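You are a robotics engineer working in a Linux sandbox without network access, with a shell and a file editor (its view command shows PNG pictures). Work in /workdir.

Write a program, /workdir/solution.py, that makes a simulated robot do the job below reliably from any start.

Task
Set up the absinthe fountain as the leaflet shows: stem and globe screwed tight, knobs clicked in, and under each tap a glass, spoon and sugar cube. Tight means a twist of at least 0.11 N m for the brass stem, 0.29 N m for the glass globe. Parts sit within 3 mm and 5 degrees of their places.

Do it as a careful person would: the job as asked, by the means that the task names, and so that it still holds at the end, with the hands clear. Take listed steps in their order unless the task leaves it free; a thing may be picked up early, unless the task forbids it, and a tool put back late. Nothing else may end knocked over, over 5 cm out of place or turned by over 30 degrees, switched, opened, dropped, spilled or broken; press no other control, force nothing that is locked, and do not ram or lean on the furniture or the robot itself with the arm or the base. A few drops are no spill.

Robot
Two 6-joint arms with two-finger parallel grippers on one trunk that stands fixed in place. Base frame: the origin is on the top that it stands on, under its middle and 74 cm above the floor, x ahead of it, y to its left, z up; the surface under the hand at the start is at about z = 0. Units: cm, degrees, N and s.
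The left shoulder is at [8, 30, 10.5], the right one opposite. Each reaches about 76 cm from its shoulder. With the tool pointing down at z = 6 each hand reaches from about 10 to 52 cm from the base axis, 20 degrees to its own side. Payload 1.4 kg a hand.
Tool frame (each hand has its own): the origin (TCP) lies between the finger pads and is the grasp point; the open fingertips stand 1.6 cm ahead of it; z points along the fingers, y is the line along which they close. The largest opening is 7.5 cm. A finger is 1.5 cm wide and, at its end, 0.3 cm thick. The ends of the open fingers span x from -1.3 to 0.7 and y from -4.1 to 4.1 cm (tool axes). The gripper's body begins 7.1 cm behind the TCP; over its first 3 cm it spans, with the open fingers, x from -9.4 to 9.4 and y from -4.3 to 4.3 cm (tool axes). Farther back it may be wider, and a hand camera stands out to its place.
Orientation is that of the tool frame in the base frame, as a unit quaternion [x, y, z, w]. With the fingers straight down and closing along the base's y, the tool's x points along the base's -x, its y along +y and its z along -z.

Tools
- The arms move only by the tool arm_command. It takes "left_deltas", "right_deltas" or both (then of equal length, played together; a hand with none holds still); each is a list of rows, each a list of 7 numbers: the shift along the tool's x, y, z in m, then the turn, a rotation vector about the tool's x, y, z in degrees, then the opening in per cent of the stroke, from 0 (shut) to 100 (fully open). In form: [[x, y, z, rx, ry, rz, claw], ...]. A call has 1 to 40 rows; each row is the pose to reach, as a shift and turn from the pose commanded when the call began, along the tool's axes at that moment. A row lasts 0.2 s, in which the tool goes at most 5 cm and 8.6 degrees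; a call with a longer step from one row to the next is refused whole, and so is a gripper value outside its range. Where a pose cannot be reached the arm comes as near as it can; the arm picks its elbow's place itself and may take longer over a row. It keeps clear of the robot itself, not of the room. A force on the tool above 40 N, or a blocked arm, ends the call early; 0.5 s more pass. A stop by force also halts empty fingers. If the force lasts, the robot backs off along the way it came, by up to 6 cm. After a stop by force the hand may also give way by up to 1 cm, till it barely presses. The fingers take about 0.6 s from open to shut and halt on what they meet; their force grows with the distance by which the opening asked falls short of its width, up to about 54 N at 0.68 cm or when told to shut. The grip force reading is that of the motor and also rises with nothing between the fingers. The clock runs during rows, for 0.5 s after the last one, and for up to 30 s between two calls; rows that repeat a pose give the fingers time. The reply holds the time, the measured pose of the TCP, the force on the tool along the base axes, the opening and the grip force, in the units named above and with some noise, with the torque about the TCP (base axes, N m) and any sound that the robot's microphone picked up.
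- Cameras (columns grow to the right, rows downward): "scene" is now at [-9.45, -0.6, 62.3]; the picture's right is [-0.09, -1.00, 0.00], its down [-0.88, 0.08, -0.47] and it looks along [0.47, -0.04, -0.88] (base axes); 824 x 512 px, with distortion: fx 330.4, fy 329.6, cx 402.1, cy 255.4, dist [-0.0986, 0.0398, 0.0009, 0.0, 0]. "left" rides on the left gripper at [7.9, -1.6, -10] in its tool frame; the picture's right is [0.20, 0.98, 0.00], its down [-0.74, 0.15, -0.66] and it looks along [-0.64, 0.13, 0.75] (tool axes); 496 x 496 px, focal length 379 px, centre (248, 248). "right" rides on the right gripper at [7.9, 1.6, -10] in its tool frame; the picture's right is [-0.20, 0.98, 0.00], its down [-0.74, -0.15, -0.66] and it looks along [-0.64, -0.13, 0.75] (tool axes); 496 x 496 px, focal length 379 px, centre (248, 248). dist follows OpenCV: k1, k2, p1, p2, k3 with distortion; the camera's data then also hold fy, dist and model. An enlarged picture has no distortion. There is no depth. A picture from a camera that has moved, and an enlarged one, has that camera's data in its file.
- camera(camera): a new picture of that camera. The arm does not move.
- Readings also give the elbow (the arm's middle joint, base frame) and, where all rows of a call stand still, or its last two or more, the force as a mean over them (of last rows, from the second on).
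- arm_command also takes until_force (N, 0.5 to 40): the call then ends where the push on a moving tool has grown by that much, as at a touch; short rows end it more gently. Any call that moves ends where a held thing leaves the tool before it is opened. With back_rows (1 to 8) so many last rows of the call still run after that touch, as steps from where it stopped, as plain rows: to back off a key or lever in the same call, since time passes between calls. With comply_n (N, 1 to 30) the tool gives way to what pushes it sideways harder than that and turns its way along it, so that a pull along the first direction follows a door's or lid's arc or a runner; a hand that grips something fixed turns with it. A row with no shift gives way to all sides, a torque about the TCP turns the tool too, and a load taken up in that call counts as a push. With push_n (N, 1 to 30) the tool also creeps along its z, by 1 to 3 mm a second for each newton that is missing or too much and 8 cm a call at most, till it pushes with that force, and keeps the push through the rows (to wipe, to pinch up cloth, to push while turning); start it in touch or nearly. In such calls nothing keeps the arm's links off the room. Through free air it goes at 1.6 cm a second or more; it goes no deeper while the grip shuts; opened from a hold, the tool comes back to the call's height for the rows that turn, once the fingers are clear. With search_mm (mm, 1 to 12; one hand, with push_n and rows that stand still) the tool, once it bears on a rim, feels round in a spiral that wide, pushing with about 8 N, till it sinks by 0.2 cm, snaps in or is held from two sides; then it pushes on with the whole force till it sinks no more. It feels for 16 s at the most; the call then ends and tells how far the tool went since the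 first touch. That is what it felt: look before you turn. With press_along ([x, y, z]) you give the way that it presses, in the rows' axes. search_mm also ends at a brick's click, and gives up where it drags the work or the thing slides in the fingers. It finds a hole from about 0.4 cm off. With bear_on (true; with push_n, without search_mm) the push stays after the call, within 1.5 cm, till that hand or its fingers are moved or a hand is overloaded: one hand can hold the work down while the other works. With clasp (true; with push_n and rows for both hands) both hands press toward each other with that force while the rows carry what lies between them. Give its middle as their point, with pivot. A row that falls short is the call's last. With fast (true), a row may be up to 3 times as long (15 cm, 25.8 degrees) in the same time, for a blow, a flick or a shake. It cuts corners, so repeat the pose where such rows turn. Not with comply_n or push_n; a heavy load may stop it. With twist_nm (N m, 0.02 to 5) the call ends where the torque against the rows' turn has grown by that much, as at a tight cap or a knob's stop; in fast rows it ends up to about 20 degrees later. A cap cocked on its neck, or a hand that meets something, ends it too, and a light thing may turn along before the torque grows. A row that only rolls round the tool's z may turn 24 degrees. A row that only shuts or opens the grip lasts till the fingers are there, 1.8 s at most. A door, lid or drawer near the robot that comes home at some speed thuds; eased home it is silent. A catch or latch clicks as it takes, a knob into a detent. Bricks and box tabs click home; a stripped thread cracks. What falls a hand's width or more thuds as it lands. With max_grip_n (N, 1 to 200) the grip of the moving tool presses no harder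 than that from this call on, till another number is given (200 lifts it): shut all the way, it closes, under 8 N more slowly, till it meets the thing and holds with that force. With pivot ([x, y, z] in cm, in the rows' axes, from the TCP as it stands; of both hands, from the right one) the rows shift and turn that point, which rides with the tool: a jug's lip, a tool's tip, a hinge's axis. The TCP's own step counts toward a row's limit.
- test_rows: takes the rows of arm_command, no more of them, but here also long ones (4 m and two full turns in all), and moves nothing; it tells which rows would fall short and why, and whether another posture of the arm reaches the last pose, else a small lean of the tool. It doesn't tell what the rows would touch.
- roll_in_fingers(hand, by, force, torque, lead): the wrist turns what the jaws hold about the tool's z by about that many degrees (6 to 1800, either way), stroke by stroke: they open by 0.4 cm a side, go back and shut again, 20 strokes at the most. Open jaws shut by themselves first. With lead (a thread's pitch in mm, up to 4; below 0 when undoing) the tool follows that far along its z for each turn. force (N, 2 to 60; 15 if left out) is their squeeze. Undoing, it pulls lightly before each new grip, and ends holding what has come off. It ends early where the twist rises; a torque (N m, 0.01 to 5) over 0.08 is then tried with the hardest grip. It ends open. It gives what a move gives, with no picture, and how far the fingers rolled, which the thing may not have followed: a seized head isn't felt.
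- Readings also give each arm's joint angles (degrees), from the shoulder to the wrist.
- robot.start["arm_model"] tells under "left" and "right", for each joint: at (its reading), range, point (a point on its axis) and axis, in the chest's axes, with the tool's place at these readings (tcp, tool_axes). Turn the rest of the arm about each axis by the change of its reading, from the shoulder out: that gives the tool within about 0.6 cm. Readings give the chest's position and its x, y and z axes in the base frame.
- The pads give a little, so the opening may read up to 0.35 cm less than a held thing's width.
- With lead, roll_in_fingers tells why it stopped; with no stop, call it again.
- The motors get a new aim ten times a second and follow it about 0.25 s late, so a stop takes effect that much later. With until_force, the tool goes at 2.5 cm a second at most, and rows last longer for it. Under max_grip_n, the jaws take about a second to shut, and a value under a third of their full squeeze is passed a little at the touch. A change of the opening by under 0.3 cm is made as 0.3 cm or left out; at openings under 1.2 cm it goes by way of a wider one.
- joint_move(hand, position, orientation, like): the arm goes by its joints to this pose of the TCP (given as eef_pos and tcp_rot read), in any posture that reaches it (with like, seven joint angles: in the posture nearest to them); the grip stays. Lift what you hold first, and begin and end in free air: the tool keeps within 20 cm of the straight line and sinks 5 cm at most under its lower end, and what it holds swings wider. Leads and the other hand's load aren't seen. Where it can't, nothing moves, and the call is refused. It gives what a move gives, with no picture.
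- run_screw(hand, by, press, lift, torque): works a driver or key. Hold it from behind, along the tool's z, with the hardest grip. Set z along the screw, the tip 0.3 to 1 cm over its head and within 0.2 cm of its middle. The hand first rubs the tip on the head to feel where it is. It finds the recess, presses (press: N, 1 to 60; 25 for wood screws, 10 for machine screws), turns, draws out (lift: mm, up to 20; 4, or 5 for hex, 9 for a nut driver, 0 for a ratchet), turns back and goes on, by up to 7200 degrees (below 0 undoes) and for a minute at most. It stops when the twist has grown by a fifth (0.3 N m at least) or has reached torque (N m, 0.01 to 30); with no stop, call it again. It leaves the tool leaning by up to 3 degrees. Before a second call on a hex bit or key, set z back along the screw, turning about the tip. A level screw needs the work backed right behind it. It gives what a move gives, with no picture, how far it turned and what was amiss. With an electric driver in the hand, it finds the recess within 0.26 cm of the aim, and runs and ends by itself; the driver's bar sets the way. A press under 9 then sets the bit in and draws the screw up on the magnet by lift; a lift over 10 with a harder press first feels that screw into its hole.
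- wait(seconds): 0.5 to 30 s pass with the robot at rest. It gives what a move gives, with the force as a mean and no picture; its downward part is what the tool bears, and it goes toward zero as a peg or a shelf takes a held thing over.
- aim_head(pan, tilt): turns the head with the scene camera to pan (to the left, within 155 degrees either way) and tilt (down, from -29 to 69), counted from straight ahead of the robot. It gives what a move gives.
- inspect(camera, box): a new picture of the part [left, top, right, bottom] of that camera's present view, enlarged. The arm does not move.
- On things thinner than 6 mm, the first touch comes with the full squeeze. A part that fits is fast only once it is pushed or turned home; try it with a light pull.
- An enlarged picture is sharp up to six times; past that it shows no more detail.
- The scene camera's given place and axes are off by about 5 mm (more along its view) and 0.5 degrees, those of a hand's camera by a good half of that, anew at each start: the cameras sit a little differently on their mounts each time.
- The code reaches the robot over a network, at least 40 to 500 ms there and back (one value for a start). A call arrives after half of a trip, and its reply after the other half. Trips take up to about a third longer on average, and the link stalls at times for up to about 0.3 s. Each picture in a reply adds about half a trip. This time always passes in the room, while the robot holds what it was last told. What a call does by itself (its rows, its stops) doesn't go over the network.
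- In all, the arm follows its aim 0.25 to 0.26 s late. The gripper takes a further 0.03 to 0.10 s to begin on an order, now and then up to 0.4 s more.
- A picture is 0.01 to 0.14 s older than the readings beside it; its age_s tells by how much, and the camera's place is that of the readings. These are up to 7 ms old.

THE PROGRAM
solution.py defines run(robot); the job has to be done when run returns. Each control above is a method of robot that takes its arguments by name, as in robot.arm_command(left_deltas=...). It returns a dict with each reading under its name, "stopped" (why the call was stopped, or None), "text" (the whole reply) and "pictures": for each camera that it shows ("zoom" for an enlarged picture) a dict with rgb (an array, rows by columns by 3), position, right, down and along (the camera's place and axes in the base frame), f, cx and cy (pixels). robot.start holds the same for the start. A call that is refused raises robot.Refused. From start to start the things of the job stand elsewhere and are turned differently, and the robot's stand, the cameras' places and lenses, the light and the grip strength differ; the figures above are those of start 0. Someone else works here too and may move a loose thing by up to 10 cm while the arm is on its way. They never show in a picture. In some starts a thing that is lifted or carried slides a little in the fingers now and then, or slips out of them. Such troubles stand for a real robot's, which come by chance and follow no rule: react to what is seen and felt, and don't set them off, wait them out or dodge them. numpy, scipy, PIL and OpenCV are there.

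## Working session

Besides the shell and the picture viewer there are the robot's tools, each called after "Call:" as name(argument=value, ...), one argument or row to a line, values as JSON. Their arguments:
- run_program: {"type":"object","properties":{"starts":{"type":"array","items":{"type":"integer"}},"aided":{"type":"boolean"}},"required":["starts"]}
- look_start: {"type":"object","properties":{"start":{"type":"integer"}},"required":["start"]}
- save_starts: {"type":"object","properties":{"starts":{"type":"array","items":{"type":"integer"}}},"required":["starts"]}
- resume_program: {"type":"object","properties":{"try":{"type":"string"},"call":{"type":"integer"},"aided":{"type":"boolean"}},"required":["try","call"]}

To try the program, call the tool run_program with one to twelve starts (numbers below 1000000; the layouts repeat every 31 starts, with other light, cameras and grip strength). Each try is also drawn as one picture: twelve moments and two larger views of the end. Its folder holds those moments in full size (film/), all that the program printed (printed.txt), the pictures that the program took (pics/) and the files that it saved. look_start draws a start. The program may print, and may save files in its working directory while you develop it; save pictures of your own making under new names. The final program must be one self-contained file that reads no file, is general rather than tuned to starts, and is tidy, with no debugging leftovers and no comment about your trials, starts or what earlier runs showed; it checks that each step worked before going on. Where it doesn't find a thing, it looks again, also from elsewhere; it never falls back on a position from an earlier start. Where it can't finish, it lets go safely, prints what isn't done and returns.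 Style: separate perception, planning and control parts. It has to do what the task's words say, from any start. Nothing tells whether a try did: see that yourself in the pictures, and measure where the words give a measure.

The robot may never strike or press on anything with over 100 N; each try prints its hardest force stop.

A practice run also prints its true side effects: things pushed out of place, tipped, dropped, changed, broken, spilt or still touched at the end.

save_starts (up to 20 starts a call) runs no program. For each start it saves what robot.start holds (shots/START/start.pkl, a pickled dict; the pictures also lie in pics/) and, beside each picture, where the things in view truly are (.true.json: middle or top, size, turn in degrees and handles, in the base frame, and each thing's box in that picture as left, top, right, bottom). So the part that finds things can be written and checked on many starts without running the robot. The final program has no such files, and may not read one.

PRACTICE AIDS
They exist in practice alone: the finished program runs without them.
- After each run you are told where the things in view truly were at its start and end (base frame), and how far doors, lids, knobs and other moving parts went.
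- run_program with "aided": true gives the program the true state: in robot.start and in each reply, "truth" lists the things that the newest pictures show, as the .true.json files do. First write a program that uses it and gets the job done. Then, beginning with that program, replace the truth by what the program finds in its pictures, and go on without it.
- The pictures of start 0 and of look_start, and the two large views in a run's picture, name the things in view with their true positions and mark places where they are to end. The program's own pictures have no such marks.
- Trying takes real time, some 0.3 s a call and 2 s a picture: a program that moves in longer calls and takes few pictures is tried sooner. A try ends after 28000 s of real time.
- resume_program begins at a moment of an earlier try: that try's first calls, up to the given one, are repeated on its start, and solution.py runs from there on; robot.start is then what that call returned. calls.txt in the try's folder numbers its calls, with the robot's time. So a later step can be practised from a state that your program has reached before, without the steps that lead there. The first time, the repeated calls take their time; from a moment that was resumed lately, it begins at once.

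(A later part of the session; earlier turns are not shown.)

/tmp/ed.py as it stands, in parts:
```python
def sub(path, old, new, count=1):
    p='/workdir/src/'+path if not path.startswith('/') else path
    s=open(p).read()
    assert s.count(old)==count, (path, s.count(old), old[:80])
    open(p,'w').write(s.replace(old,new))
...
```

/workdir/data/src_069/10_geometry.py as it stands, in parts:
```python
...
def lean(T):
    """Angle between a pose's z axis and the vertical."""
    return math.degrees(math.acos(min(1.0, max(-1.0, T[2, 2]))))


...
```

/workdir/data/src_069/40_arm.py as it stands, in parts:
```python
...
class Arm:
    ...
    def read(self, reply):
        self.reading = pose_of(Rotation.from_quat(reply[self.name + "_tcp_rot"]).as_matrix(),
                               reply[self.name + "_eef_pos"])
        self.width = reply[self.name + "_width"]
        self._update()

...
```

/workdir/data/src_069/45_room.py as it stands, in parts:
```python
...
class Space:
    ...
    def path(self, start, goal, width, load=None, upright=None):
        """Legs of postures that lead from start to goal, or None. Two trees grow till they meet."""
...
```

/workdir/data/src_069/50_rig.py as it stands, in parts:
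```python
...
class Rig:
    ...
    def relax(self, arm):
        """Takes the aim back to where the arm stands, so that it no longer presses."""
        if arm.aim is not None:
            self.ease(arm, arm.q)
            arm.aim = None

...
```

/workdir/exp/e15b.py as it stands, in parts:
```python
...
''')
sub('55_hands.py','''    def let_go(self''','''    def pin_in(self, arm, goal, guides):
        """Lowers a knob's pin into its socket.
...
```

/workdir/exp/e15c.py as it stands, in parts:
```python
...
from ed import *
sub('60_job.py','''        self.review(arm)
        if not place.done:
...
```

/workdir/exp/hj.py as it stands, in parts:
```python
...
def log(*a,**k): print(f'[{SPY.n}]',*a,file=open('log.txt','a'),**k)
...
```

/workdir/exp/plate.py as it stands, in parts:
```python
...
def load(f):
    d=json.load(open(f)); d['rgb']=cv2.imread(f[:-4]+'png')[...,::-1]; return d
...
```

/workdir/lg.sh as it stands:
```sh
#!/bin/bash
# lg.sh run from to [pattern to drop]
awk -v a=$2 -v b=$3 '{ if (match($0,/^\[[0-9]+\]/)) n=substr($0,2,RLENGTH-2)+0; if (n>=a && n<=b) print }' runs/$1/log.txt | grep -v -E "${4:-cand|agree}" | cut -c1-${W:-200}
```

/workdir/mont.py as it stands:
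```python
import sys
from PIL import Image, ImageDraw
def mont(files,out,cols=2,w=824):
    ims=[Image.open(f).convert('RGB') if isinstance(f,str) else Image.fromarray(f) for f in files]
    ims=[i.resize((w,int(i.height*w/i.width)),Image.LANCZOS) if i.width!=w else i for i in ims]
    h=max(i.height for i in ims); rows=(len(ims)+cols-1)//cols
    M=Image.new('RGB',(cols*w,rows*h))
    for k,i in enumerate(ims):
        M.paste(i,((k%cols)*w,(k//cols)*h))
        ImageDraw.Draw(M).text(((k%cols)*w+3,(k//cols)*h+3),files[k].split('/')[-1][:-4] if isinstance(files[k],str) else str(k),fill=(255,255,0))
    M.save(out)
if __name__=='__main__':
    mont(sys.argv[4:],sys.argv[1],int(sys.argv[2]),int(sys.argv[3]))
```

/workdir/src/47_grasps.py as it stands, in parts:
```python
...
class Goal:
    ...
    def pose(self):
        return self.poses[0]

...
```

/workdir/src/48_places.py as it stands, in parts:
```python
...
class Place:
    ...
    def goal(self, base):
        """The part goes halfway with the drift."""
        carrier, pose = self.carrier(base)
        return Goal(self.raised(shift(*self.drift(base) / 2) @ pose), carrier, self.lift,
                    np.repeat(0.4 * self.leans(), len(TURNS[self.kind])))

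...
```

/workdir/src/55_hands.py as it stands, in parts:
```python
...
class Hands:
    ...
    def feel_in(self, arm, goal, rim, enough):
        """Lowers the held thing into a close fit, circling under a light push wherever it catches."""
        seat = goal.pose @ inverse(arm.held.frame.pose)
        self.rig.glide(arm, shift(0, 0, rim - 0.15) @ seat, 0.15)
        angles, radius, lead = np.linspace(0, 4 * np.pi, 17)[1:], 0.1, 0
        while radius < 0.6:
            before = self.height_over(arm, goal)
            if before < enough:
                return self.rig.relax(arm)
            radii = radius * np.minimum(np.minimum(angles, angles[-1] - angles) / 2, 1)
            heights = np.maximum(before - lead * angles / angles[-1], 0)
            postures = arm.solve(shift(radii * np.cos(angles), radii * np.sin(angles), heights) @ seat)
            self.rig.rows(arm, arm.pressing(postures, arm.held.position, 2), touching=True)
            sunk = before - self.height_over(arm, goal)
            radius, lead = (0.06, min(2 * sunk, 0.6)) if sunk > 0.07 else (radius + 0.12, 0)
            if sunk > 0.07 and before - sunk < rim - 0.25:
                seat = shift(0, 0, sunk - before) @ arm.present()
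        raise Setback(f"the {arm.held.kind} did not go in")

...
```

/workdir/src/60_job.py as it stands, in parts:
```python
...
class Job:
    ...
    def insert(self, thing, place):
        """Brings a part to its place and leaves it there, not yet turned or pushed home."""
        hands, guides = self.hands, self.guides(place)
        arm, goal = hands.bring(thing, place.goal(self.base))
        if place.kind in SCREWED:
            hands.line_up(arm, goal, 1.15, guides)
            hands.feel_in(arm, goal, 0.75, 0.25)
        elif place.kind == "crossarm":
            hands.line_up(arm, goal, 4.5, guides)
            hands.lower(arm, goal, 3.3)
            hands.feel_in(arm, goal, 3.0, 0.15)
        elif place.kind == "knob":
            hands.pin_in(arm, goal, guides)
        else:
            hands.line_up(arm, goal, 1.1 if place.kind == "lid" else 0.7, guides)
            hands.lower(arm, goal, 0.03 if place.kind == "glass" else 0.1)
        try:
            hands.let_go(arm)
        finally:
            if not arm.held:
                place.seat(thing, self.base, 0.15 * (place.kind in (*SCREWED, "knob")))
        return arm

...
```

```bash
cd /workdir; W=200 ./lg.sh 070_start130 629 690 'agree' | cut -c1-210 | grep -v "^        " | grep -v revise | head -50; cat > exp/fi.py <<'E'
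from dev import *
for f in sorted(glob.glob('runs/0[67]*/ck/*x.pkl')):
    run=f.split('/')[1]; n=int(f.split('/')[-1][:4]); L=open(f'runs/{run}/log.txt').read()
    if not any(f'[{n}] SETBACK the {k} did not go in' in L for k in ('crossarm','globe','stem','knob')): continue
    try: J=pickle.load(open(f,'rb'))[1]
    except Exception as e: print(f,e); continue
    arm=[a for a in J.rig.arms if a.held][0]; th=arm.held; pl=[p for p in J.places if p.kind==th.kind and not p.thing][0]; g=pl.goal(J.base)
    print(run,n,th.kind,th.position-g.pose[:3,3],'lean %.1f'%lean(th.pose),'proud',pl.proud)
E
./py exp/fi.py
```

```text
[629]    fit 3.3s base 0.80/0.83 mv 0.00,0.0; stem 0.82/0.71 mv 0.02,0.0; glass 0.00/0.75 mv 0.00,0.1; glass 0.64/0.72 mv 0.01,0.1; spoon 0.00/0.78 mv 0.01,0.0; spoon 0.71/0.63 mv 0.01,0.0; cube 0.00/
[629]   -> True [0.08 0.71] None
[629]
[629] == PLACE globe cpu 209
[631]    cand globe 0.53 [44.7 57.   5.6]
[631] park right
[632] take globe[44.7 57.   5.6] left tilt 60 at [-0.3 -0.3 10.8]
[632] reach globe[44.7 57.   5.6] left tilt 60 at [-0.3 -0.3 10.8] 
[635]    fit 0.4s globe 0.60/0.56 mv 0.03,5.7; tool [ 0.25 -0.13  0.14  0.2   0.47 -0.34]
[635]    fit 0.1s globe 0.61/0.60 mv 0.04,1.7; tool [ 0.27 -0.11  0.09  0.18  0.19 -0.28]
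[641]    width 5.19
[642]       OFF [-0.68 -0.51 -2.15] dq [-0.1  1.2  0.8  1.8 -0.2 -0. ] globe
[646]    fit 0.3s globe 0.66/0.49 mv 0.18,0.6; tool [ 0.16 -0.04 -0.01  0.04  0.27 -0.08]
[646]    fit 0.1s globe 0.49/0.66 mv 0.18,0.6; tool [ 0.16 -0.04 -0.01  0.03  0.28 -0.06]
[646] carry left goal[29.8 17.4 19.5]
[647] line_up left goal[29.8 17.4 19.5] 1.15 
[649]    fit 0.7s base 0.00/0.00 mv 0.00,0.0; stem 0.00/0.00 mv 0.02,0.0; crossarm 0.72/0.00 mv 0.10,0.2; globe 0.62/0.57 mv 0.13,0.6; tool [-0.02 -0.   -0.08  0.08 -0.02 -0.16]
[656]    fit 0.7s base 0.00/0.00 mv 0.00,0.0; stem 0.00/0.00 mv 0.00,0.0; crossarm 0.72/0.00 mv 0.02,0.1; globe 0.63/0.56 mv 0.13,0.7; tool [-0.02 -0.   -0.08  0.05 -0.02 -0.09]
[656] feel_in left goal[29.8 17.4 19.5] 0.75 0.25
[663]   ^ at fill>insert>feel_in
[663] SETBACK the globe did not go in
[664]       ease F [0.8, 0.8, -0.2] M [0.05, 0.08, 0.0] tcp [29.45 17.82 30.72] yaw 37.5
[664] rise left 3.00
[667]    fit 0.5s globe 0.60/0.50 mv 0.39,2.1; tool [ 0.   -0.04 -0.01  0.07  0.04 -0.12]
[667]    fit 0.2s globe 0.50/0.60 mv 0.39,2.1; tool [ 0.   -0.04 -0.01  0.07  0.03 -0.12]
[667] == PLACE globe cpu 215
[667] carry left goal[29.8 17.4 19.5]
[668] line_up left goal[29.8 17.4 19.5] 1.15 
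[670]    fit 0.6s base 0.00/0.00 mv 0.00,0.0; stem 0.00/0.00 mv 0.00,0.0; crossarm 0.73/0.00 mv 0.01,0.1; globe 0.63/0.52 mv 0.08,0.6; tool [-0.06 -0.01  0.   -0.14  0.12  0.28]
[670]    fit 0.4s base 0.00/0.00 mv 0.00,0.0; stem 0.00/0.00 mv 0.00,0.0; crossarm 0.00/0.73 mv 0.01,0.1; globe 0.51/0.62 mv 0.08,0.6; tool [-0.06 -0.01 -0.   -0.15  0.11  0.29]
[677]    fit 0.7s base 0.00/0.00 mv 0.00,0.0; stem 0.00/0.00 mv 0.00,0.0; crossarm 0.70/0.00 mv 0.02,0.1; globe 0.61/0.47 mv 0.04,0.4; tool [-0.03 -0.08  0.   -0.04  0.05  0.12]
[677]    fit 0.4s base 0.00/0.00 mv 0.00,0.0; stem 0.00/0.00 mv 0.00,0.0; crossarm 0.00/0.70 mv 0.02,0.1; globe 0.48/0.61 mv 0.04,0.4; tool [-0.03 -0.08 -0.01 -0.03  0.04  0.09]
[681]    fit 0.7s base 0.00/0.00 mv 0.00,0.0; stem 0.00/0.00 mv 0.00,0.0; crossarm 0.71/0.00 mv 0.01,0.1; globe 0.62/0.50 mv 0.07,0.3; tool [-0.02 -0.09 -0.01 -0.01  0.07  0.08]
[681]    fit 0.4s base 0.00/0.00 mv 0.00,0.0; stem 0.00/0.00 mv 0.00,0.0; crossarm 0.00/0.71 mv 0.01,0.1; globe 0.49/0.61 mv 0.08,0.2; tool [-0.02 -0.09 -0.01 -0.02  0.07  0.08]
[681] feel_in left goal[29.8 17.4 19.6] 0.75 0.25
[685]       ease F [-1.3, -0.7, -1.9] M [0.08, -0.02, 0.04] tcp [29.38 17.43 30.72] yaw 86.0
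[685] let_go left
[687] screw globe[29.8 17.4 25. ] 0.55 
[687] park left
[688] reach globe[29.8 17.4 25. ] right tilt 72 at [-0.3 -0.1 10.6] 
070_start129 497 crossarm [-0.06  0.17  0.14] lean 2.2 proud 0.0
070_start129 527 crossarm [-0.07  0.18  0.19] lean 0.9 proud 0.0
070_start129 600 crossarm [-0.07  0.21  0.2 ] lean 1.6 proud 0.0
070_start129 634 crossarm [-0.08  0.21  0.22] lean 1.3 proud 0.0
070_start129 700 crossarm [-0.1   0.2   0.17] lean 1.5 proud 0.0
070_start129 727 crossarm [-0.13  0.18  0.15] lean 0.6 proud 0.0
070_start129 803 crossarm [-0.04  0.11  0.54] lean 0.9 proud 0.0
070_start130 663 globe [0.01 0.09 0.27] lean 0.2 proud 0.3
```

```bash
cd /workdir; python - <<'E'
import sys; sys.path.insert(0,'exp')
from ed import *
sub('55_hands.py','''        """Lowers the held thing into a close fit, circling under a light push wherever it catches."""''',
'''        """Lowers the held thing into a close fit, circling under a light push wherever it catches.

        Its height is known to a millimetre or two, so less depth will do once it sinks no more.
        """''')
sub('55_hands.py','''            if before < enough:
                return self.rig.relax(arm)''','''            if before < enough + radius / 3:
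                return self.rig.relax(arm)''')
sub('60_job.py','hands.feel_in(arm, goal, 0.75, 0.25)','hands.feel_in(arm, goal, 0.75, 0.22)')
E
python build.py exp/hj.py; cat src/10_geometry.py src/35_search.py
```

```text
# ------------------------------------------------------------------------------------------------
# Geometry
# ------------------------------------------------------------------------------------------------

UP = np.array([0.0, 0.0, 1.0])


def spin(axis, degrees):
    """4x4 turn about coordinate axis 0, 1 or 2; an array of angles gives an array of turns."""
    angle = np.radians(degrees)
    i, j = (axis + 1) % 3, (axis + 2) % 3
    T = np.zeros(np.shape(angle) + (4, 4))
    T[..., axis, axis] = T[..., 3, 3] = 1
    T[..., i, i] = T[..., j, j] = np.cos(angle)
    T[..., j, i] = np.sin(angle)
    T[..., i, j] = -np.sin(angle)
    return T


def rot_x(degrees):
    return spin(0, degrees)


def rot_y(degrees):
    return spin(1, degrees)


def rot_z(degrees):
    return spin(2, degrees)


def shift(x, y, z):
    T = np.zeros(np.broadcast(x, y, z).shape + (4, 4)) + np.eye(4)
    T[..., 0, 3], T[..., 1, 3], T[..., 2, 3] = x, y, z
    return T


def pose_of(rotation, position):
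    T = np.eye(4)
    T[:3, :3], T[:3, 3] = rotation, position
    return T


def inverse(T):
    return np.linalg.inv(T)


def apply(T, points):
    """Carries points by one pose or by a stack of poses."""
    points = np.asarray(points, float)
    if T.ndim == 2:
        return points @ T[:3, :3].T + T[:3, 3]
    return points @ np.swapaxes(T[..., :3, :3], -1, -2) + T[..., None, :3, 3]


def from_twist(twist):
    """Pose from a shift and a rotation vector in radians."""
    return pose_of(cv2.Rodrigues(np.array(twist[3:], float))[0], twist[:3])


def to_twist(T):
    return np.concatenate([T[:3, 3], Rotation.from_matrix(T[:3, :3]).as_rotvec()])


def gap(A, B):
    """Distance and angle between two poses."""
    cosine = (np.sum(A[:3, :3] * B[:3, :3]) - 1) / 2
    return norm(A[:3, 3] - B[:3, 3]), math.degrees(math.acos(min(1.0, max(-1.0, cosine))))


def norm(v):
    return np.linalg.norm(v, axis=-1)


def unit(v):
    v = np.asarray(v, float)
    return v / np.maximum(norm(v), 1e-12)[..., None]


def wrap(degrees, period=360):
    return (degrees + period / 2) % period - period / 2


def heading(v):
    return math.degrees(math.atan2(v[1], v[0]))


def lean(T):
    """Angle between a pose's z axis and the vertical."""
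    return math.degrees(math.acos(min(1.0, max(-1.0, T[2, 2]))))


def straight(A, B, step=2.0, turn=6.0):
    """Poses along the straight way from A (left out) to B."""
    twist = to_twist(inverse(A) @ B)
    count = int(max(norm(twist[:3]) / step, math.degrees(norm(twist[3:])) / turn)) + 1
    return [A @ from_twist(twist * i / count) for i in range(1, count + 1)]


# ------------------------------------------------------------------------------------------------
# Perception: searching pictures for things
# ------------------------------------------------------------------------------------------------

def ramp(value, none, full):
    return np.clip((value - none) / (full - none), 0, 1)


def table_colour(view):
    """The table's colour in a view: the middle one of the brownish colours."""
    colours = np.log(view.blurred(0.7)[::4, ::4].reshape(-1, 3) + 8)
    red, yellow = -np.diff(colours).T
    brown = (red > 0.12) & (yellow > 0.1) & (yellow < 2 * red)
    return np.median(colours[brown] if brown.mean() > 0.03 else colours, 0)


def tint_maps(view, table):
    """How much each pixel looks like each tint, "none" being the bare table.

    Colours count from the table's, so that the light and the camera's cast drop out.
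    """
    level = np.log(view.blurred(0.7) + 8) - table
    light, red, yellow = level.mean(2), level[..., 0] - level[..., 1], level[..., 1] - level[..., 2]
    grey = ramp(red, -0.08, -0.16) * ramp(yellow, -0.06, -0.15)
    greenish = ramp(red + 0.15 * light, -0.13, -0.22)
    maps = {"none": ramp(np.abs(red), 0.16, 0.11) * ramp(np.abs(yellow), 0.18, 0.13) * ramp(light, -0.9, -0.6),
            "brass": ramp(yellow - 0.9 * red, 0.16, 0.28) * (1 - greenish),
            "green": greenish * ramp(yellow, -0.09, -0.02),
            "white": grey * ramp(light, -0.1, 0.3),
            "sugar": grey * ramp(light, -0.1, 0.3),
            "steel": grey * ramp(light, -0.3, 0),
            "clear": ramp(red, -0.06, -0.13) * ramp(yellow, 0, -0.08) * ramp(light, 0.7, 0.5),
            "dark": grey * ramp(light, 0.1, -0.15),
            "wood": ramp(yellow, 0.06, 0.13) * ramp(red, -0.03, 0.02) * ramp(yellow, 0.38, 0.28)}
    return np.array([maps[name] for name in TINTS], np.float16)


def tint_at(maps, tints, pixels):
    columns, rows = np.moveaxis(pixels.astype(int), -1, 0)
    kept_rows, kept_columns = rows.clip(0, maps.shape[1] - 1), columns.clip(0, maps.shape[2] - 1)
    return maps[tints, kept_rows, kept_columns] * ((kept_rows == rows) & (kept_columns == columns)).astype(np.float32)


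def grain(kind):
    """The step in which a thing's place is searched for."""
    return 0.8 if kind == "globe" else max(0.45, np.ptp(SHAPES[kind].bounds, axis=0).max() / 32)


@functools.cache
def silhouette(kind, toward_eye):
    """Points just inside and just outside a thing's silhouette as seen from afar, and the tints inside."""
    sight = unit(toward_eye)
    rows = SHAPES[kind].outline(200 * sight)
    rows = rows[rows[:, 10] > 0]
    rows = rows[np.linspace(0, len(rows) - 1, 90).astype(int)]
    across = unit(np.cross(rows[:, 3:6], sight))
    across *= grain(kind) * np.sign((across * rows[:, 6:9]).sum(1, keepdims=True))
    inner, outer = rows[:, :3] - 0.7 * across, rows[:, :3] + 1.1 * across
    bare = ~hidden_by([Thing(kind, Frame())], outer - 50 * sight, 1e4 * sight)
    return np.array([inner[bare], outer[bare]]), rows[bare, 9].astype(int)


def contrasts(view, maps, kind, pose, shifts):
    """How well the colours show a thing's silhouette when it is shifted from a pose by each of the shifts."""
    eye = apply(inverse(pose), view.frame.world[:3, 3] - shifts.mean(0)) - SHAPES[kind].bounds.mean(0)
    probes, tints = silhouette(kind, tuple(np.round(7 * unit(eye))))
    scores, alive = np.zeros(len(shifts)), np.arange(len(shifts))
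    for every in (6, 1):
        pixels = view.project(apply(pose, probes[:, ::every]) + shifts[alive, None, None])[0]
        inner, outer = np.moveaxis(tint_at(maps, tints[::every], pixels), 1, 0)
        scores[alive] = (inner * (1 - 0.9 * outer)).mean(1)
        alive = np.flatnonzero(scores > 0.2)
    return scores


def floor_under(kind, spots, things):
    """The height on which a part would lie at each spot."""
    heights, floors = np.zeros(len(spots)), FLOORS | ({"glass": GLASS_HEIGHT} if kind == "spoon" else {})
    for thing in things:
        if thing.kind in floors and lean(thing.pose) < 10:
            over = (np.abs(apply(inverse(thing.pose), spots)[:, :2]) < thing.shape.bounds[1, :2]).all(1)
            heights[over] = np.maximum(heights[over], thing.position[2] + floors[thing.kind])
    return heights


def sightings(view, maps, kind, attitudes, area, known, count=6):
    """The likeliest poses at which a view may show a thing. The area is given by two corners."""
    shape, step, eye, found = SHAPES[kind], grain(kind), view.frame.world[:3, 3], []
    spots = np.stack(np.meshgrid(*[np.arange(*limits, step) for limits in np.transpose(area)], 0), -1).reshape(-1, 3)
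    main_tint = np.bincount(silhouette(kind, (3, 3, 6))[1]).argmax()
    blur = max(0.6, 0.3 * np.median(np.ptp(shape.bounds, axis=0))) * view.f / norm(eye - spots.mean(0))
    nearby = cv2.GaussianBlur(maps[main_tint].astype(np.float32), (0, 0), blur)[None]
    for attitude in attitudes:
        spots[:, 2] = floor_under(kind, spots, known) if kind in PARTS and attitude is not ON_REST else 0
        middles = spots + apply(attitude, shape.bounds.mean(0))
        chosen = np.flatnonzero(tint_at(nearby, 0, view.project(middles)[0]) > 0.1)
        chosen = chosen[~hidden_by(view.blockers, middles[chosen], eye)]
        for thing in known:
            chosen = chosen[thing.shape.distance(apply(inverse(thing.pose), middles[chosen])) > -0.1]
        period = 360 // len(TURNS[kind]) if abs(attitude[2, 2]) > 0.99 else 360
        turn = min(70 * step / norm(apply(attitude, shape.corners)[:, :2]).max(), 20)
        yaws = (-30, 30) if kind == "leaflet" else (0, period)   # a leaflet faces its reader
        poses = rot_z(np.arange(*yaws, turn)) @ attitude
        cells = np.unique(np.round(4 * unit(eye - middles[chosen])), axis=0, return_inverse=True)[1].ravel()
        for cell in np.unique(cells):
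            shifts = spots[chosen[cells == cell]]
            scores = np.array([contrasts(view, maps, kind, pose, shifts) for pose in poses])
            for i, j in zip(*np.unravel_index(np.argsort(-scores, axis=None)[:150], scores.shape)):
                if scores[i, j] > 0.25:
                    found.append((scores[i, j], Thing(kind, Frame(shift(*shifts[j]) @ poses[i]))))
    kept, passed = [], []
    for _, thing in sorted(found, key=lambda item: -item[0]):
        if len(kept) < count and not any(alike(kind, thing.pose, pose, 6 * step, 50) for pose in passed):
            passed.append(thing.pose)
            kept += [] if intrudes(thing, known, 1 + step) else [thing]
    return kept


def intrudes(thing, others, depth):
    """Whether a thing and another would stick into each other, by this depth or with a good part."""
    for other in others:
        apart = norm(other.middle - thing.middle)
        for a, b in ((thing, other), (other, thing)) if apart < 45 else ():
            gaps = b.shape.distance(apply(inverse(b.pose) @ a.pose, a.shape.skin))
            if gaps.min() < -depth or (gaps < -0.1 * depth).mean() > 0.3 or (a.kind == b.kind and apart < 1.4):
                return True
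    return False


def misfit(kind, pose, goal):
    """Distance and angle between two poses of a thing, leaving out turns that change nothing."""
    middle = SHAPES[kind].bounds.mean(0)
    if len(TURNS[kind]) > 4:
        angle = lean(inverse(goal) @ pose)
    else:
        angle = min(gap(pose, goal @ turn)[1] for turn in TURNS[kind])
    return norm(apply(pose, middle) - apply(goal, middle)), angle


def alike(kind, pose, other, distance, angle):
    apart, turned = misfit(kind, pose, other)
    return apart < distance and turned < angle


def likeness(view, maps, thing, others):
    """How well a view shows a thing: by its colours, and by edges all round it with the right tint inside."""
    trace, eye = Trace(view, thing, others), view.frame.world[:3, 3]
    if not trace.usable or trace.visible < 0.4:
        return 0.0
    trace.find_edges(4 * trace.noise + 2)
    points, step = trace.points(), 0.6 * grain(thing.kind)
    pixels, across = view.project(points)[0], max(1.5, step * trace.scale) * trace.normals
    beside = points + step * trace.normals @ view.frame.world[:3, :2].T
    bare = trace.rim & ~hidden_by([thing], beside + 30 * unit(beside - eye), eye)
    tinted = tint_at(maps, trace.tints, pixels - across) * (1 - 0.7 * tint_at(maps, trace.tints, pixels + 1.6 * across))
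    scores = trace.misses(1.2 * trace.noise)[1] * (0.25 + 0.75 * tinted)
    sides = np.argsort(np.arctan2(*(pixels - pixels.mean(0))[bare].T))
    if len(sides) < 10:
        return 0.0
    worst = min(scores[bare][side].mean() for side in np.array_split(sides, 5))
    edges = scores[bare].mean() * (0.7 + 0.3 * min(1, 2.5 * worst)) * min(1, 0.5 + 0.7 * trace.visible)
    return (edges + contrasts(view, maps, thing.kind, thing.pose, np.zeros((1, 3)))[0]) / 2


def turn_over(views, thing, others):
    """Tries each way in which a round thing can rest at about its spot, and keeps the one best borne out."""
    spot, options = thing.middle, [(agreement(views, thing, others)[0], thing.pose)]
    for attitude in RESTS[thing.kind]:
        for pose in rot_z(range(0, 360 if lean(attitude) > 1 else 1, 40)) @ attitude:
            stand(thing, shift(*(spot - apply(pose, thing.shape.bounds.mean(0)))[:2], 0) @ pose, 1, 15)
            Fit([(view, thing) for view in views], others, 0.25)
            options.append((agreement(views, thing, others)[0], thing.pose))
    stand(thing, max(options, key=lambda option: option[0])[1], 0.1, 1)
```

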